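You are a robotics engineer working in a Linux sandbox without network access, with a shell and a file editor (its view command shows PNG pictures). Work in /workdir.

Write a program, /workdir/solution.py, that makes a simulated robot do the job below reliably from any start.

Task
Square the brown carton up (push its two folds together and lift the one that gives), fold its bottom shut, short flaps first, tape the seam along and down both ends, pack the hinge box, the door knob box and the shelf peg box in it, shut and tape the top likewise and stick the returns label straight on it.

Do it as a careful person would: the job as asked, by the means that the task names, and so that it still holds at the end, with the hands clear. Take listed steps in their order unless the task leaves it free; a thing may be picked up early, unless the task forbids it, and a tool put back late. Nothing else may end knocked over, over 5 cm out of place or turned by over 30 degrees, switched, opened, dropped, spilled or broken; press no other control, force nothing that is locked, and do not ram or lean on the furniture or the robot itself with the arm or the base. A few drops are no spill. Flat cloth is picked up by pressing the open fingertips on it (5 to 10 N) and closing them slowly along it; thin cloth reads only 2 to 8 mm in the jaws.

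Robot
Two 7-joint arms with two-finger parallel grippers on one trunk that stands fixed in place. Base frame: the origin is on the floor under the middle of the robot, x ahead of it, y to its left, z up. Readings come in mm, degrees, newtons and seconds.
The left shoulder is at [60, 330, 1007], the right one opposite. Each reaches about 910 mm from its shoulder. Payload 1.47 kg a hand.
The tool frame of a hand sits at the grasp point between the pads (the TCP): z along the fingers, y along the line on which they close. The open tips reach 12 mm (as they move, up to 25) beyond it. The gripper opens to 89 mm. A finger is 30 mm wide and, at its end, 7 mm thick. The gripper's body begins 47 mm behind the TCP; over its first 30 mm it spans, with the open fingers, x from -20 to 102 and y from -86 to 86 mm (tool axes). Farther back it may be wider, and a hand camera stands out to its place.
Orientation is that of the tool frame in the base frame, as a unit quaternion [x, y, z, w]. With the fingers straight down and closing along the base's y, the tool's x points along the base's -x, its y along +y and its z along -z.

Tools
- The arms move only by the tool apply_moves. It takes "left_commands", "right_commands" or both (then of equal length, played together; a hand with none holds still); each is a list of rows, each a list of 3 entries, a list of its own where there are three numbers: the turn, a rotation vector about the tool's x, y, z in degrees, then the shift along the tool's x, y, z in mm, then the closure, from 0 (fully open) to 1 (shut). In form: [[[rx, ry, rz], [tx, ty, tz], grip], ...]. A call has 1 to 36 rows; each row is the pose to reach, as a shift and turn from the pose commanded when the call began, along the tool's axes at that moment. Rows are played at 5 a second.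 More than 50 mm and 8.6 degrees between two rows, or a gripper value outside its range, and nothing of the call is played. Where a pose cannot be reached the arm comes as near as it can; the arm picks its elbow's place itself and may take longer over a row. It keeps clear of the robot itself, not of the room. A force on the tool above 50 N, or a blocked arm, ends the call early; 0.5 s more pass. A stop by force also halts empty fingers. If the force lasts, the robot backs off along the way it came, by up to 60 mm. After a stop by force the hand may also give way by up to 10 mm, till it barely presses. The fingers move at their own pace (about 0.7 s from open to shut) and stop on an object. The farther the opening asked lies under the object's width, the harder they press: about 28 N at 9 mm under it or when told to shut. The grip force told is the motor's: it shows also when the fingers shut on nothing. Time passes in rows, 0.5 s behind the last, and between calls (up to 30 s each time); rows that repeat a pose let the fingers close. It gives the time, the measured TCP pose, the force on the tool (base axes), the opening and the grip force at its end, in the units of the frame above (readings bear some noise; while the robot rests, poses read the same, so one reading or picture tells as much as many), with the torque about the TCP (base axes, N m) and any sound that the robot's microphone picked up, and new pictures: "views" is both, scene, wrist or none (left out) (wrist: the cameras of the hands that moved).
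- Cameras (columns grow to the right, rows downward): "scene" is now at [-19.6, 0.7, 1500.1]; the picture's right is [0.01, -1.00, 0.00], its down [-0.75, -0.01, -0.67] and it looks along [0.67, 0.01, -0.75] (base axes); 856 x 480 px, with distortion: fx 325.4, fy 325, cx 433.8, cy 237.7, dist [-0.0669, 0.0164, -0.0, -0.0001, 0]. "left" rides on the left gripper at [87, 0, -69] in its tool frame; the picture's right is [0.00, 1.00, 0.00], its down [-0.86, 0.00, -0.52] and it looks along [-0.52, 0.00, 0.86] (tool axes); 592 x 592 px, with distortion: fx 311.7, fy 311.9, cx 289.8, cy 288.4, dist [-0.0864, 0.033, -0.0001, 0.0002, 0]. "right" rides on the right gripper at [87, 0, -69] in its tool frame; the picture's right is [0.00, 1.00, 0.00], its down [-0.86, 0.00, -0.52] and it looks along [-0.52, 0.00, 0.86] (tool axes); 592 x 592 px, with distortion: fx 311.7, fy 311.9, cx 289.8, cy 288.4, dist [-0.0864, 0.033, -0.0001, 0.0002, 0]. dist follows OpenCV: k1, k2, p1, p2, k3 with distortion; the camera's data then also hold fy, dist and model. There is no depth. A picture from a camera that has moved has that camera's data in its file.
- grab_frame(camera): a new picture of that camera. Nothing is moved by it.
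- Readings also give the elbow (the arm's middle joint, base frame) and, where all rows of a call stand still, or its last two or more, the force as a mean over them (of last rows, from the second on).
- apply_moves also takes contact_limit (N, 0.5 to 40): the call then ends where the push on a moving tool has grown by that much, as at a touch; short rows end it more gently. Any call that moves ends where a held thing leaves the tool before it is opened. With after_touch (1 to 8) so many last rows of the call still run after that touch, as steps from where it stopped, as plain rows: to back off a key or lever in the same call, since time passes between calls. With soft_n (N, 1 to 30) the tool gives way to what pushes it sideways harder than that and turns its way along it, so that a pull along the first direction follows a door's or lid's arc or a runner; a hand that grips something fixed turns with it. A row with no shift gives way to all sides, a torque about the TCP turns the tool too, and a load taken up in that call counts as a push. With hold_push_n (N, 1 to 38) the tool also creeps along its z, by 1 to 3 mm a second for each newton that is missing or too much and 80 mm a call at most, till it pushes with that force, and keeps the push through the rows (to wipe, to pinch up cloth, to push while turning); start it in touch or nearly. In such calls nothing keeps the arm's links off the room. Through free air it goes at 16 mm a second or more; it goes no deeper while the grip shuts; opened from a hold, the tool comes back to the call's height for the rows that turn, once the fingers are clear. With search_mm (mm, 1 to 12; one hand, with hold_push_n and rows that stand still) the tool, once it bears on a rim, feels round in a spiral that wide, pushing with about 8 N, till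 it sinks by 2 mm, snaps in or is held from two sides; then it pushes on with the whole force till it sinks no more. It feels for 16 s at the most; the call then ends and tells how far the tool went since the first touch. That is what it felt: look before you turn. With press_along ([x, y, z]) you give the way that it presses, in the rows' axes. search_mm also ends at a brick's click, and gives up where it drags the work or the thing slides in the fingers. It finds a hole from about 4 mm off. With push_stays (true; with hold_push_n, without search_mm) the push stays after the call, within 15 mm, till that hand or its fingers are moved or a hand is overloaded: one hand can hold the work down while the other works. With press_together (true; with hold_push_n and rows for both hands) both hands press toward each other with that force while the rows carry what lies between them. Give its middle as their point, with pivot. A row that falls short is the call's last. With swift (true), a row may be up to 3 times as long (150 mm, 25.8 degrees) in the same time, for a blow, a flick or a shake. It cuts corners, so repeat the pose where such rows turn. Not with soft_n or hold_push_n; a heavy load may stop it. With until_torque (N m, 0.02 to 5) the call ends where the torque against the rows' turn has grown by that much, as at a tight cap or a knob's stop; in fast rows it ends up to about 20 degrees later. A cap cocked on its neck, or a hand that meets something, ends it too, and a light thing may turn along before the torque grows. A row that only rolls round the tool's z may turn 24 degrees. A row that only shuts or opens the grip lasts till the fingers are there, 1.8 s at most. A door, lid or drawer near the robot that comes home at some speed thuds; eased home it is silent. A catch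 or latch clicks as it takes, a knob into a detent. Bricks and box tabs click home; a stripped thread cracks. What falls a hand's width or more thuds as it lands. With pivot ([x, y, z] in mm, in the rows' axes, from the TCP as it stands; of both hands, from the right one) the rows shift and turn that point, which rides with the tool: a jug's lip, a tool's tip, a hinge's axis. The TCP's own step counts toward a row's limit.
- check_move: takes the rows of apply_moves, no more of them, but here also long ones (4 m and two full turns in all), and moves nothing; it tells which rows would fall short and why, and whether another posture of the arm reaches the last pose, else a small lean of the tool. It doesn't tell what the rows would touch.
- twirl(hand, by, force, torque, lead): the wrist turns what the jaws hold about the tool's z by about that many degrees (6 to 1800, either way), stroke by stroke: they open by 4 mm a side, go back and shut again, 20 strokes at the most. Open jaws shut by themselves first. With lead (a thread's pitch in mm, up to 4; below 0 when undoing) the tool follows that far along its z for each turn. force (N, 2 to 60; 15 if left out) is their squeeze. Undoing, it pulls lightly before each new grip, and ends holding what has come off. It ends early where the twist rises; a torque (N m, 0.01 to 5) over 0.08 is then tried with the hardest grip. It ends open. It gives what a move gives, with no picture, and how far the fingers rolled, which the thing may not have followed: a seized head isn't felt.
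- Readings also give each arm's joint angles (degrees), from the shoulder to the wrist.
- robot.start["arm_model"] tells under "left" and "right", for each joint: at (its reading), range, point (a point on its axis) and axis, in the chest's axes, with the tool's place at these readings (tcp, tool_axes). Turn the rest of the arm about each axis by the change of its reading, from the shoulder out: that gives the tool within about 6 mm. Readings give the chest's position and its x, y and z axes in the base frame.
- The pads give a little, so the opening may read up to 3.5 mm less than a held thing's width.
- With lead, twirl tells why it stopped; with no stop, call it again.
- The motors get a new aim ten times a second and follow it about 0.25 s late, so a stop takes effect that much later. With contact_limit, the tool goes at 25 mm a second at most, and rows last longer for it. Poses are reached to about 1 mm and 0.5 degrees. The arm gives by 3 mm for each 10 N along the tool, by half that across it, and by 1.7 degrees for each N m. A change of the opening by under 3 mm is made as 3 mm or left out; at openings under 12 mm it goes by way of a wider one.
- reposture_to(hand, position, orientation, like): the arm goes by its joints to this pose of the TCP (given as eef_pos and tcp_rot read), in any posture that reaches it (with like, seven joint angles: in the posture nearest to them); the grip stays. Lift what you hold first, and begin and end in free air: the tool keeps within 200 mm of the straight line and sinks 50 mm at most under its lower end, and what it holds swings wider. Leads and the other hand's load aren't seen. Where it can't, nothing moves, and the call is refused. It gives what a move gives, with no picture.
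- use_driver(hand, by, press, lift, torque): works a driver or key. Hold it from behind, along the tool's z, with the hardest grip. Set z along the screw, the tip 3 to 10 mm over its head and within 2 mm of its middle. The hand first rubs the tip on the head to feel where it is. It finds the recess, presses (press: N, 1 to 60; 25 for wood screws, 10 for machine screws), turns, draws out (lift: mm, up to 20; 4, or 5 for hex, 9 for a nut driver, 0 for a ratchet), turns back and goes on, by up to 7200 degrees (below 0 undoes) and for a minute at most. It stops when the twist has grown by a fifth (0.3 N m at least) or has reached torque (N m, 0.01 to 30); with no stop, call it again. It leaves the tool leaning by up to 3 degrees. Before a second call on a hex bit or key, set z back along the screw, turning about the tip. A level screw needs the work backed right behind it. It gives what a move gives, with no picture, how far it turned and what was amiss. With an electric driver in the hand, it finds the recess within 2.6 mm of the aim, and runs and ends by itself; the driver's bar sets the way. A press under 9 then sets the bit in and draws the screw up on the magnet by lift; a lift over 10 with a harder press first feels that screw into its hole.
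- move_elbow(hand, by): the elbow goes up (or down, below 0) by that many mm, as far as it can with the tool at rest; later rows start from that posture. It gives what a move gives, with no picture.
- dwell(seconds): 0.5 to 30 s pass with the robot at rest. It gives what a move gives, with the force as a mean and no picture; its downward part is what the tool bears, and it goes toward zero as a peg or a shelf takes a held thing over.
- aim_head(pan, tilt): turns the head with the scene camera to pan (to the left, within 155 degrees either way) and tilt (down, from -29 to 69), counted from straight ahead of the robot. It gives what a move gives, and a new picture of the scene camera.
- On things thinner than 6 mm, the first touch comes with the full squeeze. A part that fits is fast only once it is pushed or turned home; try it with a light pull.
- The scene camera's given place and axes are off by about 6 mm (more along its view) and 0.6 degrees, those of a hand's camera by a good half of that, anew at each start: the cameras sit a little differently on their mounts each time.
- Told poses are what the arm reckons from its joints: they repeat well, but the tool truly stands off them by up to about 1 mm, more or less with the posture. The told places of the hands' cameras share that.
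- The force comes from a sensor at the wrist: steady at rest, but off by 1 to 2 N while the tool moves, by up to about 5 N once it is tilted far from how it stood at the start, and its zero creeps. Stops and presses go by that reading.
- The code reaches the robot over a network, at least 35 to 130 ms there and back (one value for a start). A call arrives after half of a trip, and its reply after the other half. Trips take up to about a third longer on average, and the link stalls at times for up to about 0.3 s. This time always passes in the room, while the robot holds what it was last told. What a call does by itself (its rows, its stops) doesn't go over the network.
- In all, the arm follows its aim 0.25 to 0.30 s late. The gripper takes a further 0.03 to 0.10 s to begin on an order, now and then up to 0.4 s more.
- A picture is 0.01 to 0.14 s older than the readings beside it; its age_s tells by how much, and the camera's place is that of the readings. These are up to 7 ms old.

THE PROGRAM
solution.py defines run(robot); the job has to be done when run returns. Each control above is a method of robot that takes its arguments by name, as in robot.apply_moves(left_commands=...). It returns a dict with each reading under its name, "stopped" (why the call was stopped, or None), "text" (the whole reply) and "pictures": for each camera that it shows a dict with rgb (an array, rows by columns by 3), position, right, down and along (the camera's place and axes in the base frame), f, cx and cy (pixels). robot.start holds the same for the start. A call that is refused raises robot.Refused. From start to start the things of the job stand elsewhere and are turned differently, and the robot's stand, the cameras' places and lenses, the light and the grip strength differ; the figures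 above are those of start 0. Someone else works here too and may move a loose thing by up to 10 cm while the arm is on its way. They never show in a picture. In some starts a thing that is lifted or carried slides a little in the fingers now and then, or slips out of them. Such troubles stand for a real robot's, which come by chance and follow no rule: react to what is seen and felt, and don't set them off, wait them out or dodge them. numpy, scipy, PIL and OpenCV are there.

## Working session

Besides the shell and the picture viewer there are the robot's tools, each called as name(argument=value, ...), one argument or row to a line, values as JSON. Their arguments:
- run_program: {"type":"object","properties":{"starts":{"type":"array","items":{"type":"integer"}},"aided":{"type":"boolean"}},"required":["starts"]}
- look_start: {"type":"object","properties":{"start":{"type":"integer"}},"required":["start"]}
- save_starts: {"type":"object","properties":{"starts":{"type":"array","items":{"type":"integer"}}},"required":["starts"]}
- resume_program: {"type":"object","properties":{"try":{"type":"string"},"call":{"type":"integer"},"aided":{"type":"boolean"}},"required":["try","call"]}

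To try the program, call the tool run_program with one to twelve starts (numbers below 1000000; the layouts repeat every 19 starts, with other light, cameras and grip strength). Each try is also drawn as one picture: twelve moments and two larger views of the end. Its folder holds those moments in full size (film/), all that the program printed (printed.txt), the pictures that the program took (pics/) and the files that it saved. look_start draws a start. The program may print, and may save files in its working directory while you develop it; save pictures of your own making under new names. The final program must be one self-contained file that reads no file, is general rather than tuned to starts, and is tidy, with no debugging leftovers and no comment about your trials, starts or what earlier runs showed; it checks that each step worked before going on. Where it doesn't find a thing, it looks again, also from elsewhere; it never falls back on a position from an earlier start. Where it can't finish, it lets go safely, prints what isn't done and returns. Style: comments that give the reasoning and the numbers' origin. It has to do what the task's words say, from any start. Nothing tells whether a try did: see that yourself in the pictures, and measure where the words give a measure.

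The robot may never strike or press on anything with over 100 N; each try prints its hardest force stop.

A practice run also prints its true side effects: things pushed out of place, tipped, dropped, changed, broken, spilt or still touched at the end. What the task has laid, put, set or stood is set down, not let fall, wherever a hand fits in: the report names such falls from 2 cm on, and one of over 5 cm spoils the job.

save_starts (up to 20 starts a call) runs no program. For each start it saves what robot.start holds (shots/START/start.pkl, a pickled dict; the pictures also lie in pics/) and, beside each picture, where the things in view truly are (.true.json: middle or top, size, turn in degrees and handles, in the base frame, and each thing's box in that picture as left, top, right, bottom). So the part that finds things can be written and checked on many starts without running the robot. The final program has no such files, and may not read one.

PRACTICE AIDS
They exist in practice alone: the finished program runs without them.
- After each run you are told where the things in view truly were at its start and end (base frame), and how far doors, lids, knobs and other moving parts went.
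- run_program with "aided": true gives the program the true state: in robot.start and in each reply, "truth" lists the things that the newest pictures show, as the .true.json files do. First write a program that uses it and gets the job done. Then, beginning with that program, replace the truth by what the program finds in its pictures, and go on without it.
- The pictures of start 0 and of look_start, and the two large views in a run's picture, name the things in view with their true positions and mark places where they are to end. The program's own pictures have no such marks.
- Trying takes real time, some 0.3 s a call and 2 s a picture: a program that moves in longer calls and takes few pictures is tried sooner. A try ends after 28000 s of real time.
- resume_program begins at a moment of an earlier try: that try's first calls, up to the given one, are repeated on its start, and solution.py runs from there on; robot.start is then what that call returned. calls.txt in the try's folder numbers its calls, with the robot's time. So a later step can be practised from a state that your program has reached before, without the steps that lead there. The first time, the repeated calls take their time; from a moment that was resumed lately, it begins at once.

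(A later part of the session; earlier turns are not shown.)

View /workdir/v/a.png

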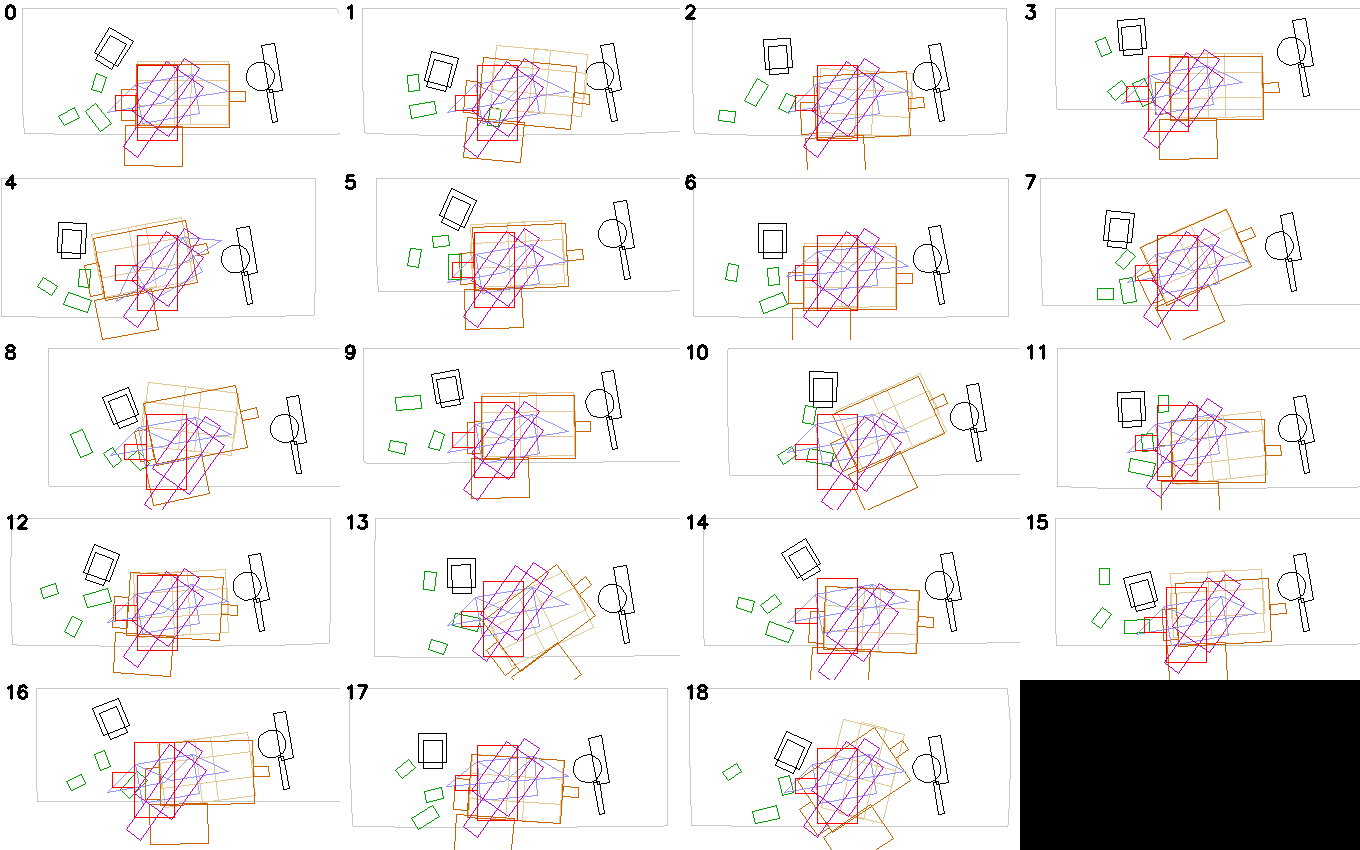

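```bash
cd /workdir; ls src dev; wc -l src/*; cat src/01_core.py src/02_arm.py
```

```text
dev:
L
M
e1.py
e10.py
e11.py
e12.py
e13.py
e14.py
e15.py
e16.py
e17.py
e18.py
e19.py
e2.py
e20.py
e21.py
e22.py
e23.py
e24.py
e25.py
e26.py
e27.py
e28.py
e29.py
e3.py
e30.py
e31.py
e32.py
e33.py
e34.py
e35.py
e4.py
e5.py
e6.py
e7.py
e8.py
e9.py
flip0.py
gripview.py
gun0.py
kin.py
km.py
lay.py
lay0.pkl
lay1.pkl
lay10.pkl
lay11.pkl
lay12.pkl
lay13.pkl
lay14.pkl
lay15.pkl
lay16.pkl
lay17.pkl
lay18.pkl
lay2.pkl
lay3.pkl
lay4.pkl
lay5.pkl
lay6.pkl
lay7.pkl
lay8.pkl
lay9.pkl
lib0.py
mk.sh
mk2.sh
mont.py
o2.py
off.py
ov.py
rect.py
s1.py
t1.py
t2.py

src:
01_core.py
02_arm.py
03_body.py
04_vision.py
05_plan.py
  102 src/01_core.py
   72 src/02_arm.py
  148 src/03_body.py
  328 src/04_vision.py
   83 src/05_plan.py
  733 total
"""Make up a flat carton, pack three small boxes in it, tape it shut and label it.

Lengths are in mm, angles in degrees, forces in N, places in the base frame.
A pose is (position, orientation matrix); a waypoint may add the grip's closure.
"""
import re

import cv2
import numpy as np
from scipy.spatial.transform import Rotation

LEFT, RIGHT = HANDS = ('left', 'right')
SIDE = {LEFT: 1, RIGHT: -1}
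X, Y, UP = np.eye(3)


class Trouble(Exception):
    """A step did not work; the text says what was seen or felt."""


def require(condition, otherwise):
    if not condition:
        raise Trouble(otherwise)


# ---------------------------------------------------------------- geometry

def vec(*values):
    return np.array(values, float)


def norm(v):
    return np.linalg.norm(v, axis=-1)


def unit(v):
    return v / norm(v)[..., None]


def sin(degrees):
    return np.sin(np.radians(degrees))


def cos(degrees):
    return np.cos(np.radians(degrees))


def heading(yaw):
    return vec(cos(yaw), sin(yaw), 0)


def yaw_of(v):
    return np.degrees(np.arctan2(v[1], v[0]))


def wrap(degrees, period=360):
    return (degrees + period / 2) % period - period / 2


def at_height(p, z):
    return vec(p[0], p[1], z)


def turn(axis, degrees):
    return Rotation.from_rotvec(unit(axis) * np.radians(degrees)).as_matrix()


def rotvec(R):
    return Rotation.from_matrix(R).as_rotvec()


def angle_between(Ra, Rb):
    return np.degrees(norm(rotvec(Ra.T @ Rb)))


def frame(fingers, camera_side):
    """Tool orientation: fingers along one direction, the camera towards another."""
    z = unit(fingers)
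    x = unit(camera_side - z * (camera_side @ z))
    return np.column_stack([x, np.cross(z, x), z])


def steps_between(a, b, step, swing):
    return max(1, int(np.ceil(max(norm(b[0] - a[0]) / step, angle_between(a[1], b[1]) / swing))))


def between(a, b, count):
    """The poses that lead from a to b in so many even steps."""
    r = rotvec(a[1].T @ b[1])
    return [(a[0] + (b[0] - a[0]) * t, a[1] @ Rotation.from_rotvec(r * t).as_matrix())
            for t in np.arange(1, count + 1) / count]


def shifted(pose, by):
    return (pose[0] + by, *pose[1:])



def swung(pose, centre, axis, degrees):
    """A pose turned about an axis through a point."""
    R = turn(axis, degrees)
    return (centre + R @ (pose[0] - centre), R @ pose[1], *pose[2:])

# ---------------------------------------------------------------- the arms

class Arm:
    """Foresees an arm's joints along a path, for many postures at once.

    The robot follows rows with the least joint motion, so a damped least-squares
    step per row tells beforehand whether a path would wind a joint into its limit
    or pass a singular posture, where the wrist may swing the wrong way round.
    """
    LEVER = 300     # mm that weigh as much as one radian; about a link's length

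    def __init__(self, start, hand):
        model = start['arm_model'][hand]
        chest, axes = np.array(start['chest position']), np.array(start['chest axes'])
        self.side = SIDE[hand]
        self.zero = np.array(model['at'])
        self.low, self.high = np.array(model['range']).T
        self.points = chest + np.array(model['point']) @ axes
        self.axes = unit(np.array(model['axis']) @ axes)
        self.tcp = chest + np.array(model['tcp']) @ axes
        self.tool = Rotation.from_matrix((np.array(model['tool_axes']) @ axes).T).as_matrix()
        self.shoulder = self.points[0]

    def forward(self, q):
        """Tool places, tool axes, Jacobians and joint places for the postures q."""
        R, t = np.tile(np.eye(3), (len(q), 1, 1)), np.zeros((len(q), 3))
        points, axes = [], []
        for point, axis, angle in zip(self.points, self.axes, np.radians(q - self.zero).T):
            points.append(R @ point + t)
            axes.append(R @ axis)
            R = R @ Rotation.from_rotvec(angle[:, None] * axis).as_matrix()
            t = points[-1] - R @ point
        points, axes, p = np.stack(points, 1), np.stack(axes, 1), R @ self.tcp + t
        J = np.concatenate([np.cross(axes, p[:, None] - points) / self.LEVER, axes], 2)
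        return p, R @ self.tool, J.transpose(0, 2, 1), points

    def approach(self, q, pose, rounds, damping=1e-4):
        for _ in range(rounds):
            p, R, J, points = self.forward(q)
            error = np.hstack([(pose[0] - p) / self.LEVER, rotvec(pose[1] @ R.transpose(0, 2, 1))])
            JJ = J @ J.transpose(0, 2, 1)
            dq = J.transpose(0, 2, 1) @ np.linalg.solve(JJ + damping * np.eye(6), error[..., None])
            dq = np.degrees(dq[..., 0])
            dq /= np.maximum(1, np.abs(dq).max(1, keepdims=True) / 20)
            q = np.clip(q + dq, self.low, self.high)
        return q, norm(error) * self.LEVER, JJ, points

    def follow(self, q, start, way):
        """The postures at the way's end, and the worst strain met on it (0 is easy)."""
        worst = np.zeros(len(q))
        for a, b in zip([start, *way], way):
            for pose in between(a, b, steps_between(a, b, 40, 8)):
                q, miss, JJ, points = self.approach(q, pose, 3)
                room = np.minimum(q - self.low, self.high - q).min(1)
                agility = np.sqrt(np.abs(np.linalg.eigvalsh(JJ)[:, 0]))
                elbow = points[:, 3] - self.shoulder
                strain = (np.maximum(0, miss - 1) * 2 + np.maximum(0, 15 - room) / 5
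                          + np.maximum(0, 0.16 - agility) * 20
                          # the elbow belongs up and out, off the bench and the head
                          + np.maximum(0, 60 - elbow[:, 2]) / 40
                          + np.maximum(0, -90 - self.side * elbow[:, 1]) / 30)
                worst = np.maximum(worst, strain)
        return q, worst

    def postures(self, pose):
        """A spread of the postures that reach a pose, the upper arm not thrown backward."""
        spread = np.random.default_rng(0).uniform(-1, 1, (240, 7))
        seeds = vec(0, 30, 0, 90, 0, 20, 0) + spread * vec(70, 30, 70, 40, 110, 70, 170)
        q, miss, _, _ = self.approach(seeds, pose, 30, 2e-3)
        return q[miss < 1]
```

```bash
cd /workdir; cat src/03_body.py
```

```text
# ---------------------------------------------------------------- moving

FULL_OPENING = 88.8
# Each hand changes its posture at a porch on its own side, 160 above the standing
# carton's flaps; from there it hides nothing on the bench from the head's camera.
PORCH = {LEFT: vec(450, 150, 1130), RIGHT: vec(450, -420, 1130)}


def closure(opening):
    return 1 - opening / FULL_OPENING


def fingertips(place, R, opening=0):
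    """The waypoint that puts the tips' middle at a place; they reach farther as they shut."""
    beyond = np.interp(opening, (0, 44, 67, FULL_OPENING), (25.6, 24.8, 20.5, 13))
    return place - beyond * R[:, 2], R, closure(opening)


def camera_pose(place, target, top):
    """The tool pose that has the hand's camera look from a place at a target."""
    R = frame(target - place, top) @ turn(Y, 31.3)      # the camera's tilt on the hand
    return place - R @ vec(87, 0, -69), R


class Body:
    """The two hands, moved by waypoints in the base frame."""

    def __init__(self, robot):
        self.robot, self.reading = robot, robot.start
        self.arms = {hand: Arm(robot.start, hand) for hand in HANDS}
        self.aim = {hand: (*self.pose(hand), max(0, closure(self.width(hand)))) for hand in HANDS}
        self.load = {}      # hand -> the far point of what it holds, in the tool's frame
        self.heard = ''

    def pose(self, hand):
        return (np.array(self.reading[f'{hand}_eef_pos']),
                Rotation.from_quat(self.reading[f'{hand}_tcp_rot']).as_matrix())

    def force(self, hand):
        return np.array(self.reading[f'{hand}_ft_force'])

    def width(self, hand):
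        return self.reading[f'{hand}_width']

    def joints(self, hand):
        return np.array([self.reading[f'{hand}_joint angles']])

    def settle(self, *hands):
        """Counts further moves from where the hands are, which also takes out their sag."""
        for hand in hands:
            self.aim[hand] = (*self.pose(hand), self.aim[hand][2])

    def commands(self, hand, rows):
        p0, R0, _ = self.aim[hand]
        return [[np.degrees(rotvec(R0.T @ R)).tolist(), (R0.T @ (p - p0)).tolist(), float(grip)]
                for p, R, grip in rows]

    def play(self, rows, **options):
        """Plays equally many rows for each hand; tells whether they ended at a touch."""
        while any(rows.values()):
            self.reading = self.robot.apply_moves(
                **{f'{hand}_commands': self.commands(hand, rows[hand][:36]) for hand in rows}, **options)
            self.heard += self.reading['text'].partition('heard:')[2].partition('\n')[0]
            self.aim.update({hand: rows[hand][:36][-1] for hand in rows})
            stop, played = self.reading['stopped'], 36
            if stop:
                self.settle(*HANDS)
                if 'as much as was asked' in stop:
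                    return True
                # a flap that the fingers leave counts as a lost thing too, but does no harm
                require('left the tool' in stop and not any(hand in stop for hand in self.load), stop)
                played = int(re.search(r'row (\d+)', stop)[1])
                self.move({hand: [rows[hand][played - 1]] for hand in rows})
            for hand in rows:
                (p, R), (aimed_p, aimed_R, _) = self.pose(hand), self.aim[hand]
                # an arm gives by about 1.3 mm for each newton; more than that is a shortfall
                if (norm(p - aimed_p) > 12 + 1.3 * norm(self.force(hand))
                        or angle_between(R, aimed_R) > 10):
                    self.settle(hand)
                    raise Trouble(f'the {hand} hand fell short of its aim')
            rows = {hand: rows[hand][played:] for hand in rows}
        return False

    def move(self, ways, step=45, swing=8, **options):
        """Takes the hands together through their waypoints, by so much a row at most."""
        rows, now = {hand: [] for hand in ways}, dict(self.aim)
        for goals in zip(*ways.values()):
            count = max(steps_between(now[hand], goal, step, swing) for hand, goal in zip(ways, goals))
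            for hand, goal in zip(ways, goals):
                grip = goal[2] if len(goal) > 2 else now[hand][2]
                rows[hand] += [(*pose, grip) for pose in between(now[hand], goal, count)]
                now[hand] = rows[hand][-1]
        return self.play(rows, **options)

    def go(self, hand, *way, **options):
        return self.move({hand: way}, **options)

    def shift(self, by, **options):
        return self.move({hand: [shifted(self.aim[hand], by[hand])] for hand in by}, **options)

    def grip(self, opening, *hands):
        self.play({hand: [(*self.aim[hand][:2], closure(opening))] for hand in hands})

    def travel(self, ways, porch=PORCH):
        """Brings the hands by their porches to their ways' starts, in postures fit for the rest."""
        rising = {hand: (porch[hand], self.aim[hand][1]) for hand in ways}
        turned = {hand: (porch[hand], ways[hand][0][1]) for hand in ways}
        self.move({hand: [rising[hand]] for hand in ways})
        for hand, way in ways.items():
            self.change_posture(hand, turned[hand], way)
        self.move({hand: [turned[hand], ways[hand][0]] for hand in ways})
        self.settle(*ways)

    def change_posture(self, hand, pose, way):
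        """Goes to the pose by the joints, if the way from it is easier in another posture."""
        arm, now = self.arms[hand], self.joints(hand)
        as_it_is = arm.follow(now, self.aim[hand], [pose, *way])[1][0]
        if as_it_is < 0.3:
            return
        goals = arm.postures(pose)
        cost = (arm.follow(goals, pose, way)[1] + np.abs(goals - now).sum(1) / 1000
                + (goals[:, :6] ** 2 @ (1, 1, 1, 0, 1, 0)) / 200 ** 2)      # rather not twisted
        for share in np.linspace(0, 1, 13):
            p, R, _, _ = arm.forward(now + share * (goals - now))
            for point in (p, p + R @ self.load.get(hand, vec(0, 0, 25))):
                # on the way it stays over the carton, before the chest and off the other arm
                cost += 10 * ((point[:, 2] < 1010) | (point[:, 0] < 230)
                              | (arm.side * (point[:, 1] + 130) < 40))
        if len(goals) and cost.min() < as_it_is + 0.5:
            self.hop(hand, now[0], goals[cost.argmin()])

    def hop(self, hand, start, goal):
        """Leads the arm along a straight line in its joints; the robot refuses wide swings."""
        if np.abs(goal - start).max() <= 60:
            p, R, _, _ = self.arms[hand].forward(goal[None])
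            try:
                self.reading = self.robot.reposture_to(
                    hand=hand, position=p[0].tolist(), like=goal.tolist(),
                    orientation=Rotation.from_matrix(R[0]).as_quat().tolist())
            except self.robot.Refused:
                require(np.abs(goal - start).max() > 10, f'the {hand} arm found no way to its posture')
            else:
                self.settle(hand)
                return require(not self.reading['stopped'], self.reading['stopped'])
        self.hop(hand, start, (start + goal) / 2)
        self.hop(hand, (start + goal) / 2, goal)
```

```bash
cd /workdir; cat src/04_vision.py
```

```text
# ---------------------------------------------------------------- seeing

BENCH = 720     # height of the bench top


def ramp(value, none, full):
    return np.clip((value - none) / (full - none), 0, 1)


class View:
    """One picture, its camera's geometry, and maps of the colours that matter."""

    def __init__(self, picture, mount):
        self.picture = picture
        self.mount = mount      # the camera's slip on its mount: 3 shifts, 3 turns
        rows, columns = picture['rgb'].shape[:2]
        # in a hand's square picture the gripper's own body fills the lowest sixth
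        self.size = vec(columns, rows * (0.84 if rows == columns else 1))
        self.maps = self.colour_maps()

    def camera(self, mount=None):
        mount = self.mount if mount is None else mount
        axes = np.column_stack([self.picture[name] for name in ('right', 'down', 'along')])
        slip = Rotation.from_rotvec(mount[3:], degrees=True).as_matrix()
        return self.picture['position'] + axes @ mount[:3], axes @ slip

    def pixels(self, points, mount=None):
        place, axes = self.camera(mount)
        local = (points - place) @ axes
        flat = np.clip(local[..., :2] / np.maximum(local[..., 2:], 1), -3, 3)
        pic, r2 = self.picture, (flat ** 2).sum(-1, keepdims=True)
        k1, k2, _, _, k3 = pic['dist']      # the tangential terms stay far under a pixel
        flat = flat * (1 + r2 * (k1 + r2 * (k2 + r2 * k3)))
        return flat * (pic['f'], pic['fy']) + (pic['cx'], pic['cy'])

    def inside(self, pixels):
        return ((pixels > 3) & (pixels < self.size - 4)).all(-1)

    @staticmethod
    def sample(image, pixels):
        pixels = np.clip(pixels, -9, 9999).astype(np.float32)
        return cv2.remap(image, pixels[..., 0], pixels[..., 1], cv2.INTER_LINEAR)

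    def colour_maps(self):
        """0 to 1 per pixel for each colour, with the grey bench as the white balance."""
        rgb = cv2.GaussianBlur(self.picture['rgb'].astype(np.float32), (0, 0), 0.6) + 6
        pixels = self.pixels(plan_points(BENCH, 8))
        seen = self.sample(rgb, pixels)[self.inside(pixels)]
        if len(seen) < 200:
            seen = rgb[::8, ::8].reshape(-1, 3)
        tint = np.ptp(seen, axis=1) / seen.max(1)
        dull = seen[(tint < 0.3) & (seen.mean(1) > 60) & (seen.mean(1) < 200)]
        grey = np.median(dull, axis=0) if len(dull) else vec(128, 128, 128)
        hue, sat, value = cv2.split(cv2.cvtColor(rgb / grey.astype(np.float32), cv2.COLOR_RGB2HSV))

        def near(middle, half):
            return ramp(np.abs(wrap(hue - middle)), half + 6, half)

        return {'card': near(36, 13) * ramp(sat, 0.08, 0.45) * ramp(value, 0.25, 0.4),
                'tape': near(32, 14) * ramp(sat, 0.62, 0.78),
                'red': near(4, 13) * ramp(sat, 0.15, 0.5),
                'green': near(122, 35) * ramp(sat, 0.1, 0.33),
                'blue': near(217, 15) * ramp(sat, 0.22, 0.48),
                'white': ramp(value, 1.05, 1.5) * ramp(sat, 0.35, 0.2),
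                'grey': ramp(sat, 0.25, 0.15) * ramp(value, 0.3, 0.5),
                'dark': ramp(value, 0.6, 0.3)}

    def shows(self, colour, points):
        """How much of a colour the picture has at these points in the room."""
        pixels = self.pixels(np.atleast_2d(points)[None] if np.ndim(points) < 3 else points)
        return self.sample(self.maps[colour], pixels) * self.inside(pixels)


PLAN_CORNER, PLAN_SIZE, CELL = vec(330, -860), vec(640, 1360), 4    # what the arms can reach


def plan_points(z, cell=CELL):
    y, x = np.meshgrid(np.arange(0, PLAN_SIZE[1], cell), np.arange(0, PLAN_SIZE[0], cell))
    return np.stack([x + PLAN_CORNER[0], y + PLAN_CORNER[1], np.full_like(x, z)], -1)


def raster(parts, corner=PLAN_CORNER, size=PLAN_SIZE):
    """1 in the plan's cells that lie under one of the convex parts."""
    image = np.zeros((size // CELL).astype(int), np.uint8)
    for part in parts:
        cells = np.round((part[:, :2] - corner) / CELL).astype(np.int32)
        cv2.fillConvexPoly(image, cv2.convexHull(cells[:, ::-1].copy()), 1)
    return image


def overhead(views, colour, z):
    """A colour's map on the level z, as the mean of the views whose fingers hide it not."""
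    points, total, count = plan_points(z), 0, 0
    for view in views:
        clear = view.inside(view.pixels(points)) - view.shows('dark', points)
        total, count = total + clear * view.shows(colour, points), count + clear
    return total / np.maximum(count, 0.5)


def block(x, y, z):
    """The corners of a block that spans the three ranges."""
    return vec(*[(a, b, c) for a in x for b in y for c in z])


class Thing:
    """A thing as convex parts. Its state is x, y, yaw and what else shapes it."""

    def __init__(self, parts, colours, state, doubt):
        self.parts = parts                  # the rest of the state -> corners of each part
        self.colours = colours
        self.state = np.array(state, float)
        self.doubt = np.array(doubt, float)     # how far each number may be off
        self.match = 0.0                    # share of its outline that the pictures showed

    place = property(lambda self: vec(*self.state[:2], 0))
    yaw = property(lambda self: self.state[2])
    along = property(lambda self: heading(self.state[2]))
    across = property(lambda self: heading(self.state[2] + 90))

    def at(self, along, across, z):
        return self.place + along * self.along + across * self.across + z * UP

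    def put(self, parts):
        """Parts given in its own frame, where they are in the room."""
        return [self.place + part @ (self.along, self.across, UP) for part in parts]

    def corners(self):
        return self.put(self.parts(*self.state[3:]))

    def moved(self, x, y, yaw, *shape):
        state = (x, y, yaw, *shape, *self.state[3 + len(shape):])
        return Thing(self.parts, self.colours, state, self.doubt)

    def outline(self, view):
        """Points round its silhouette, as weights on its corners, with their outward normals."""
        place, axes = view.camera()
        parts = self.corners()
        local = (np.vstack(parts) - place) @ axes
        flat = local[:, :2] / np.maximum(local[:, 2:], 1) * view.picture['f']
        edges, first = [], 0
        for index, part in enumerate(parts):
            ring = first + cv2.convexHull(flat[first:first + len(part)].astype(np.float32),
                                          returnPoints=False)[:, 0]
            sides = flat[np.roll(ring, -1)] - flat[ring]
            normals = sides[:, ::-1] * (1, -1) / (norm(sides)[:, None] + 1e-9)
            edges.append((index, ring, sides, normals))
            first += len(part)
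        weights, outward, one = [], [], np.eye(len(flat))
        for index, ring, sides, normals in edges:
            for a, b, side, normal in zip(ring, np.roll(ring, -1), sides, normals):
                count = int(min(norm(side) / 4 + 0.5, 30))
                t = (np.arange(count)[:, None] + 0.5) / max(count, 1)
                mix = one[a] * (1 - t) + one[b] * t
                for other, others_ring, _, others_normals in edges:
                    if other != index:
                        beyond = (mix @ flat + 3 * normal)[:, None] - flat[others_ring]
                        mix = mix[((beyond * others_normals).sum(-1) > 0).any(1)]
                weights.append(mix)
                outward.append(np.tile(normal, (len(mix), 1)))
        return np.vstack(weights), np.vstack(outward)

    def edges_in(self, view, reach):
        """Where the picture has the thing's colour end, within reach (mm) of its outline."""
        weights, normals = self.outline(view)
        points = weights @ np.vstack(self.corners())
        pixels = view.pixels(points)
        shown = view.inside(pixels)
        weights, normals, pixels = weights[shown], normals[shown], pixels[shown]
        if not len(pixels):
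            return weights, normals, pixels, np.zeros(0)
        span = max(2.5, reach * view.picture['f'] / norm(points.mean(0) - view.camera()[0]))
        offsets = np.arange(-span - 2, span + 2.1, 0.5)
        rays = pixels[:, None] + offsets[:, None] * normals[:, None]
        profile = np.minimum(1, sum(view.sample(view.maps[c], rays) for c in self.colours))
        fall = profile[:, :-6] - profile[:, 6:]     # over three pixels, a blurred edge's width
        best = (fall * (1 - 0.3 * (offsets[3:-3] / span) ** 2)).argmax(1)
        rows, window = np.arange(len(best)), best[:, None] + np.arange(6)
        slope = np.maximum(profile[:, :-1] - profile[:, 1:], 0)[rows[:, None], window] ** 2 + 1e-9
        offset = (slope * (offsets[window] + 0.25)).sum(1) / slope.sum(1)
        return weights, normals, pixels + offset[:, None] * normals, ramp(fall[rows, best], 0.15, 0.5)


def fit(things, views, reach=16, mounts=()):
    """Moves the things' outlines onto the pictures' edges, ignoring what hides them.

    The given camera mounts, pairs of (slip, doubt), are fitted along with them.
    """
    unknowns = [(thing.state, thing.doubt) for thing in things] + list(mounts)
    before = np.concatenate([values for values, _ in unknowns])
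    doubt = np.concatenate([doubt for _, doubt in unknowns])
    cuts = np.cumsum([len(values) for values, _ in unknowns])[:-1]

    def put(numbers):
        for (values, _), new in zip(unknowns, np.split(numbers, cuts)):
            values[:] = new

    def gaps(numbers):
        put(numbers)
        corners = {thing: np.vstack(thing.corners()) for thing in things}
        return np.concatenate([((view.pixels(weights @ corners[thing]) - seen) * normals).sum(1)
                               for thing, view, weights, normals, seen, _ in found])

    now = before.copy()
    for span in np.geomspace(reach, 3, 6):
        found = [(thing, view, *thing.edges_in(view, span)) for thing in things for view in views]
        sharp = np.concatenate([entry[-1] for entry in found])
        gap = gaps(now)
        J = np.column_stack([gaps(now + step) - gap for step in np.diag(doubt / 100)]) * 100
        change = np.zeros(len(now))
        for tolerance in np.geomspace(span / 2, max(span / 8, 0.6), 4):
            # neighbouring samples share their errors, so each counts for a third
            trust = sharp / (1 + ((gap + J @ change) / tolerance) ** 2) ** 2 / 3
            change = np.linalg.solve(J.T @ (J * trust[:, None]) + np.eye(len(now)),
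                                     (before - now) / doubt - J.T @ (trust * gap))
        now += change * doubt
        put(now)
    agrees = sharp * (np.abs(gaps(now)) < 1.5)
    owner = np.concatenate([np.full(len(entry[-1]), things.index(entry[0])) for entry in found])
    for index, thing in enumerate(things):
        thing.match = agrees[owner == index].sum() / max(20, (owner == index).sum())


def best_fit(guesses, views, reach=16):
    for guess in guesses:
        fit([guess], views, reach)
    return max(guesses, key=lambda guess: guess.match)


def search(thing, views, bench, taken):
    """Finds a low thing anywhere: where its colour best fills its shape and ends round it."""
    level = np.vstack(thing.corners())[:, 2].max()
    seen = overhead(views, thing.colours[0], level) * (raster([bench]) > raster(taken))
    yaws, scores, guesses = range(-180, 180, 10), [], []
    for yaw in yaws:
        shape = raster(thing.moved(0, 0, yaw).corners(), vec(-248, -248), vec(500, 500))
        ring = cv2.dilate(shape, np.ones((9, 9))) - shape
        scores.append(cv2.filter2D(seen, -1, shape / shape.sum() - ring / ring.sum(),
                                   borderType=cv2.BORDER_CONSTANT))
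    scores, points = np.array(scores), plan_points(0)
    for _ in range(5):      # look-alikes, such as the white leaflet, lose on their outlines
        index, *cell = np.unravel_index(scores.argmax(), scores.shape)
        guesses.append(thing.moved(*points[tuple(cell)][:2], yaws[index]))
        scores[:, norm(points - guesses[-1].place) < 70] = -1
    return best_fit(guesses, views)


def bench_top(views):
    """Points that span the largest grey patch, kept off its rim, where the red floor shows."""
    grey = cv2.erode((overhead(views, 'grey', BENCH) > 0.6).astype(np.uint8), np.ones((7, 7)))
    count, patches, stats, _ = cv2.connectedComponentsWithStats(grey)
    require(count > 1, 'the bench is not in view')
    return plan_points(BENCH)[patches == 1 + stats[1:, cv2.CC_STAT_AREA].argmax()]


# ---------------------------------------------------------------- the things
# Their sizes are measured on the things themselves.

LONG, SHORT, FLAP = 220, 150, 75        # the carton's walls from fold to fold, and its flaps
FLAT_HALF, TUBE_HALF = 187, 126.5       # flat: middle to fold, middle to the flaps' edges
# The long flaps' hinges while it stands on its top flaps, and once it is turned over;
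# the short flaps' hinges lie 3 lower, and the shut flaps' face 2 higher.
BOTTOM_RIM, TOP_RIM = BENCH + 177, BENCH + 103
BOXES = {'hinge box': ('blue', 100, 52, 36), 'door knob box': ('green', 70, 45, 38),
         'shelf peg box': ('red', 65, 42, 30)}
LABEL_LENGTH, LABEL_WIDTH, FEEDER_TOP = 114, 76, BENCH + 75
FEEDER = [block((-57, 57), (-38, 38), (FEEDER_TOP,)), block((-34, 84), (-55, 55), (BENCH,))]
HANDLE_HEIGHT = BENCH + 29
ROLLER = vec(235, -34, 0)               # in the gun's frame, from the handle's middle


def disc(x, y, z, radius):
    return vec(*[vec(x, y, z) + radius * heading(a) for a in range(0, 360, 15)])


GUN = [block((-58, 72), (-11, 11), (BENCH,)), disc(130, 27, BENCH, 56),
       block((60, 250), (-50, 0), (BENCH,))]


def flat_carton():
    """Its yaw runs from the fold beside the upper short wall to the other fold."""
    parts = [block((-FLAT_HALF, FLAT_HALF), (-50, 50), (1, 10)),
             block((-33, 183), (-TUBE_HALF, TUBE_HALF), (9, 13)),
             block((-183, 33), (-TUBE_HALF, TUBE_HALF), (0, 4)),
             block((-183, -39), (-124, 124), (4, 10)), block((39, 183), (-124, 124), (2, 8))]
    return Thing(lambda: [part + BENCH * UP for part in parts], ['card'], (0, 0, 0), (20, 20, 8))


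def lying_tube(place, yaw, skew):
    """Its place is the middle of the long wall that it lies on."""
    def parts(skew):
        wall = vec(cos(skew), 0, sin(skew))
        return [block((-LONG / 2 - 2, LONG / 2 + 2), (-TUBE_HALF, TUBE_HALF), (-2, SHORT + 3))
                @ (X, Y, wall) + (BENCH + 4) * UP]
    return Thing(parts, ['card'], (*place[:2], yaw, skew), (20, 20, 8, 15))


def standing_carton(rim, place, yaw, skew=90, flaps=(0, 0, 0, 0)):
    """Its yaw runs along the seam, away from the robot. The upper flaps are the near and far
    short ones, then the left and right long ones; at 0 they stand up, at 90 they are shut."""
    def parts(skew, *flaps):
        short, end, card = heading(skew), heading(skew - 90), 4 / max(sin(skew), 0.3)
        walls = block(vec(-1, 1) * (LONG / 2 + card), vec(-1, 1) * (SHORT / 2 + card), (BENCH, rim))
        hinges = [(side * 112 * X + (rim - 3) * UP, side * end, 72 * short) for side in (-1, 1)]
        hinges += [(side * 77 * short + rim * UP, side * Y, 108 * X) for side in (1, -1)]
        return [walls @ (X, short, UP)] + [
            hinge + block((-1, 1), (0, FLAP), (-2, 2))
            @ (half, UP * cos(fold) - out * sin(fold), out * cos(fold) + UP * sin(fold))
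            for (hinge, out, half), fold in zip(hinges, flaps)]
    return Thing(parts, ['card'], (*place[:2], yaw, skew, *flaps), (20, 20, 8, 6, 12, 12, 12, 12))


def small_box(name, floor=BENCH):
    colour, length, width, height = BOXES[name]
    body = block((-length / 2, length / 2), (-width / 2, width / 2), (floor, floor + height))
    return Thing(lambda: [body], [colour, 'white'], (0, 0, 0), (15, 15, 20))


def label_sheet(z):
    sheet = block((-LABEL_LENGTH / 2, LABEL_LENGTH / 2), (-LABEL_WIDTH / 2, LABEL_WIDTH / 2), (z,))
    return Thing(lambda: [sheet], ['white'], (0, 0, 0), (15, 15, 10))


def tape_gun():
    """Its red parts: the handle, whose middle is its place, and the roll's hub."""
    handle = block((-57.5, 72), (-10, 10), (HANDLE_HEIGHT - 15, HANDLE_HEIGHT + 15))
    hub = disc(130, 27, HANDLE_HEIGHT + 25.5, 36.5)
    return Thing(lambda: [handle, hub], ['red'], (0, 0, 0), (15, 15, 8))
```

```bash
cd /workdir; cat src/05_plan.py; cat dev/mk2.sh dev/ov.py dev/L dev/M; cat dev/o2.py
```

```text
# ---------------------------------------------------------------- where to work

def patch(along, across):
    return block(along, across, (0,))


def room_round(parts):
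    """For each cell of the plan, its distance from the parts; below 0 inside them."""
    filled = raster(parts)
    return CELL * (cv2.distanceTransform(1 - filled, cv2.DIST_L2, 5)
                   - cv2.distanceTransform(filled, cv2.DIST_L2, 5))


def least(room, parts, places=np.zeros((1, 3))):
    """The least value of a plan under the parts, for each of the places that they are moved to."""
    corner = np.vstack(parts).min(0)[:2]
    cells = np.argwhere(raster(parts, corner, vec(900, 900))[::2, ::2]) * 2
    cells = cells + ((places[:, None, :2] + corner - PLAN_CORNER) / CELL).round().astype(int)
    cells = np.clip(cells, 0, np.array(room.shape) - 1)
    return room[cells[..., 0], cells[..., 1]].min(1)


class Site(Thing):
    """The room that a step takes on the bench, about the thing that it works on."""
    MARGIN = 25

    def __init__(self, room, stand, reach):
        super().__init__(lambda: room, [], (0, 0, 0), ())
        self.stand = stand      # what has to lie on the bench
        self.reach = reach      # hand -> where it has to get, and how far from its shoulder that may be

    def choose(self, wish, yaws, obstacles, bench, arms):
        """Takes the pose nearest to the wish (x, y, yaw) that leaves it room and is in reach."""
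        room, off_bench = room_round(obstacles), room_round([bench])
        offsets = np.arange(-240, 241, 12)
        places = vec(*[(wish[0] + x, wish[1] + y, 0) for x in offsets for y in offsets])
        choices = []
        for yaw in yaws:
            self.state[:] = 0, 0, yaw
            lack = (np.maximum(0, self.MARGIN - least(room, self.corners(), places))
                    + np.maximum(0, -least(-off_bench, self.put([self.stand]), places)))
            for hand, (along, across, limit) in self.reach.items():
                span = places + self.at(along, across, 0) - at_height(arms[hand].shoulder, 0)
                lack += np.maximum(0, norm(span) - limit)
            cost = 20 * lack + norm(places[:, :2] - wish[:2]) + 2 * abs(wrap(yaw - wish[2]))
            choices.append((cost.min(), *places[cost.argmin(), :2], yaw))
        self.state[:] = min(choices)[1:]
        return self


def squaring_site():
    """The flat carton, a hand at each fold, and the left hand coming for its near flap."""
    return Site([patch((-FLAT_HALF, FLAT_HALF), (-TUBE_HALF, TUBE_HALF)),
                 patch((-245, -FLAT_HALF), (-100, 25)), patch((FLAT_HALF, 250), (-20, 20)),
                 patch((-230, 0), (-280, -120))],
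                patch((-200, 200), (-40, 40)), {LEFT: (-200, 0, 725), RIGHT: (200, 0, 715)})


def shearing_site():
    """The standing carton, its far wall held while the near one swings from side to side."""
    far = patch((-115, 115), (79, 79))
    swings = [np.vstack([far, far - (SHORT + 8) * heading(skew)]) for skew in (35, 65, 90, 115, 145)]
    return Site(swings, patch((-110, 110), (-55, 79)), {LEFT: (-80, 77, 750), RIGHT: (200, 0, 650)})


def taping_site():
    """The standing carton, and the gun's nose beyond both ends of its seam."""
    return Site([patch((-120, 120), (-90, 90)), patch((-260, 170), (-35, 35))],
                patch((-65, 65), (-45, 45)), {LEFT: (-60, 30, 720)})


def packing_site():
    """The carton as it turns over, the left hand beside it, and that hand's reach into it."""
    return Site([patch((-150, 150), (-80, 80)), patch((-30, 30), (80, 170))],
                patch((-85, 85), (-70, 70)), {LEFT: (33, 6, 725)})


def parking_site():
    """A small box, and the open fingers on either side of it."""
    return Site([patch((-50, 50), (-30, 30)), patch((-15, 15), (-65, 65))],
                patch((-60, 60), (-40, 40)), {LEFT: (0, 0, 690)})
#!/bin/bash
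# mk2.sh experiment.py : src parts + overlay + experiment
cd /workdir; python3 - "$@" <<'P'
import sys,glob,pickle
s=''.join(open(f).read() for f in sorted(glob.glob('src/0*.py')))+open('dev/ov.py').read()
m=pickle.load(open('shots/0/start.pkl','rb'))['arm_model']
s+='from numpy import array\nMODEL='+repr(m)+'\n'
for f in sys.argv[1:]: s+=open('dev/'+f).read()
open('solution.py','w').write(s)
P


# ================================================================ DEV OVERLAY
import sys, pickle, base64, zlib, time, traceback
np.set_printoptions(precision=1, suppress=True, linewidth=200)
sys.stdout = open('log.txt', 'w', buffering=1)
class Spy:
    def __init__(s, robot, n=0):
        s.r = robot; s.n = n; s.start = robot.start; s.Refused = robot.Refused; s.T = {}; s.t = 0; s.keep = True; s.last = robot.start
    def __getattr__(s, name):
        f = getattr(s.r, name)
        def call(**kw):
            try: rep = f(**kw)
            except s.r.Refused as e:
                print(f'  REFUSED after #{s.n} {name}', str(e)[:200]); raise
            s.n += 1
            s.t = rep.get('time_s', s.t)
            if 'left_eef_pos' in rep: s.last = rep
            if rep.get('stopped') and 'as much as' not in rep['stopped']: print(f'  STOP #{s.n}', rep['stopped'][:110])
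            if 'heard:' in rep['text'] and set(rep['text'].partition('heard:')[2].partition('\n')[0].replace(',', ' ').split()) - {'rip'}: print(f'  #{s.n} heard:', rep['text'].partition('heard:')[2].partition('\n')[0])
            for cam, pic in (rep.get('pictures') or {}).items():
                s.T.update({t['name']: t for t in rep.get('truth') or []})
                if s.keep:
                    cv2.imwrite(f'{s.n:04d}_{cam}.png', pic['rgb'][:, :, ::-1])
                    pickle.dump(({k: v for k, v in pic.items() if k != 'rgb'}, rep.get('truth')), open(f'{s.n:04d}_{cam}.pkl', 'wb'))
            return rep
        return call
def say(b, tag, hands=HANDS):
    print(f'  {tag} #{b.robot.n} t={b.robot.t:.0f}', *[f"|{h[0]} p={b.pose(h)[0].round()} e={b.pose(h)[0]-b.aim[h][0]} F={b.force(h)}" + (f" w={b.width(h)}" if 0.3 < b.width(h) < 88 else '') for h in hands])
def snap(b, cam): return b.robot.grab_frame(camera=cam)['pictures'][cam]
def tr(b, *names):
    for n, t in b.robot.T.items():
        if any(k in n for k in names): print('    ', n, t.get('centre'), t.get('yaw'), t.get('tilt'), t.get('foot_top_z'), t.get('now', ''))
_cp = Body.change_posture
def _cp2(b, hand, pose, way):
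    n, q0 = b.robot.n, b.joints(hand)[0]; _cp(b, hand, pose, way)
    st = b.arms[hand].follow(b.joints(hand), b.aim[hand], [pose, *way])[1][0]
    if b.robot.n > n: print(f'  hops #{n}+{b.robot.n - n} {hand[0]}', q0.round().astype(int), '->', b.joints(hand)[0].round().astype(int), f'strain {st:.1f}')
    elif st > .3: print(f'  STRAIN #{n} {hand[0]} {st:.1f}', q0.round().astype(int))
Body.change_posture = _cp2
#!/bin/bash
cd /workdir; d=$(ls -dt runs/* | head -1); echo $d; cat $d/log.txt | cut -c1-${1:-220}
#!/bin/bash
# M cols scale crop [pattern]
cd /workdir; cd $(ls -dt runs/* | head -1); python3 ../../dev/mont.py a $1 $2 $(ls ${4:-0*_scene.png} | sed "s/\$/${3:+@$3}/")
import pickle,glob,time,sys
for f in sorted(glob.glob('/workdir/src/0*.py')): exec(open(f).read())
np.set_printoptions(precision=1, suppress=True, linewidth=200)
START=pickle.load(open('/workdir/shots/0/start.pkl','rb')); ARM={h:Arm(START,h) for h in HANDS}
def load(f,mount=None):
    f=f if f.endswith('.pkl') else glob.glob(f'/workdir/runs/{f}.pkl')[0]
    pic,T=pickle.load(open(f,'rb'))
    if 'rgb' not in pic: pic['rgb']=cv2.imread(f[:-3]+'png')[:,:,::-1].copy()
    return View(pic,np.zeros(6) if mount is None else mount),{t['name']:t for t in T or []}
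def tile(ims,cols,scale=1,name='a'):
    h=max(i.shape[0] for i in ims); w=max(i.shape[1] for i in ims)
    ims=[cv2.copyMakeBorder(i,0,h-i.shape[0],0,w-i.shape[1],0) for i in ims]; ims+=[ims[0]*0]*(-len(ims)%cols)
    im=np.vstack([np.hstack(ims[i:i+cols]) for i in range(0,len(ims),cols)])
    cv2.imwrite(f'/workdir/v/{name}.png',cv2.resize(im,None,fx=scale,fy=scale,interpolation=cv2.INTER_AREA if scale<1 else cv2.INTER_CUBIC))
def draw(v,things,scale=1,crop=None):
    im=cv2.resize(v.picture['rgb'][:,:,::-1],None,fx=scale,fy=scale,interpolation=cv2.INTER_CUBIC); P=[]
    for t in things:
        w,n,seen,s=t.edges_in(v,3); px=v.pixels(w@np.vstack(t.corners())); P.append(px)
        for p,q,k in zip(px,seen,s): cv2.circle(im,tuple(((p+.5)*scale-.5).round().astype(int)),1,(0,255,0) if k>.5 and norm(p-q)<1.5 else (255,0,255),-1)
    if crop:
        P=np.vstack(P); a=np.maximum(P.min(0)-crop,0)*scale; b=(P.max(0)+crop)*scale; im=im[int(a[1]):int(b[1]),int(a[0]):int(b[0])]
    return im
def true_things(T):
    o={}; t=T['brown carton']; o['flat']=flat_carton().moved(*(vec(*t['centre'])+75*heading(t['yaw']))[:2],t['yaw'])
    t=T['returns label']; o['label']=label_sheet(FEEDER_TOP).moved(*t['centre'][:2],wrap(t['yaw']+90,180))
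    t=T.get('red tape gun',{'handles':[[0,0]],'yaw':0}); o['gun']=tape_gun().moved(*t['handles'][0][:2],t['yaw'])
    for n in BOXES: t=T[n]; o[n]=small_box(n).moved(*t['centre'][:2],t['yaw'])
    return o
def survey_set(s,names):
    M={k:np.zeros(6) for k in 'LRS'}; V={}; T={}
    for n in ('L0','L1','L2','R0','R1','R2','S'):
        v,t=load(f'02[45]_start{s}/{n}',M[n[0]]); T.update(t)
        if n in names: V[n]=v
    return M,V,T
```

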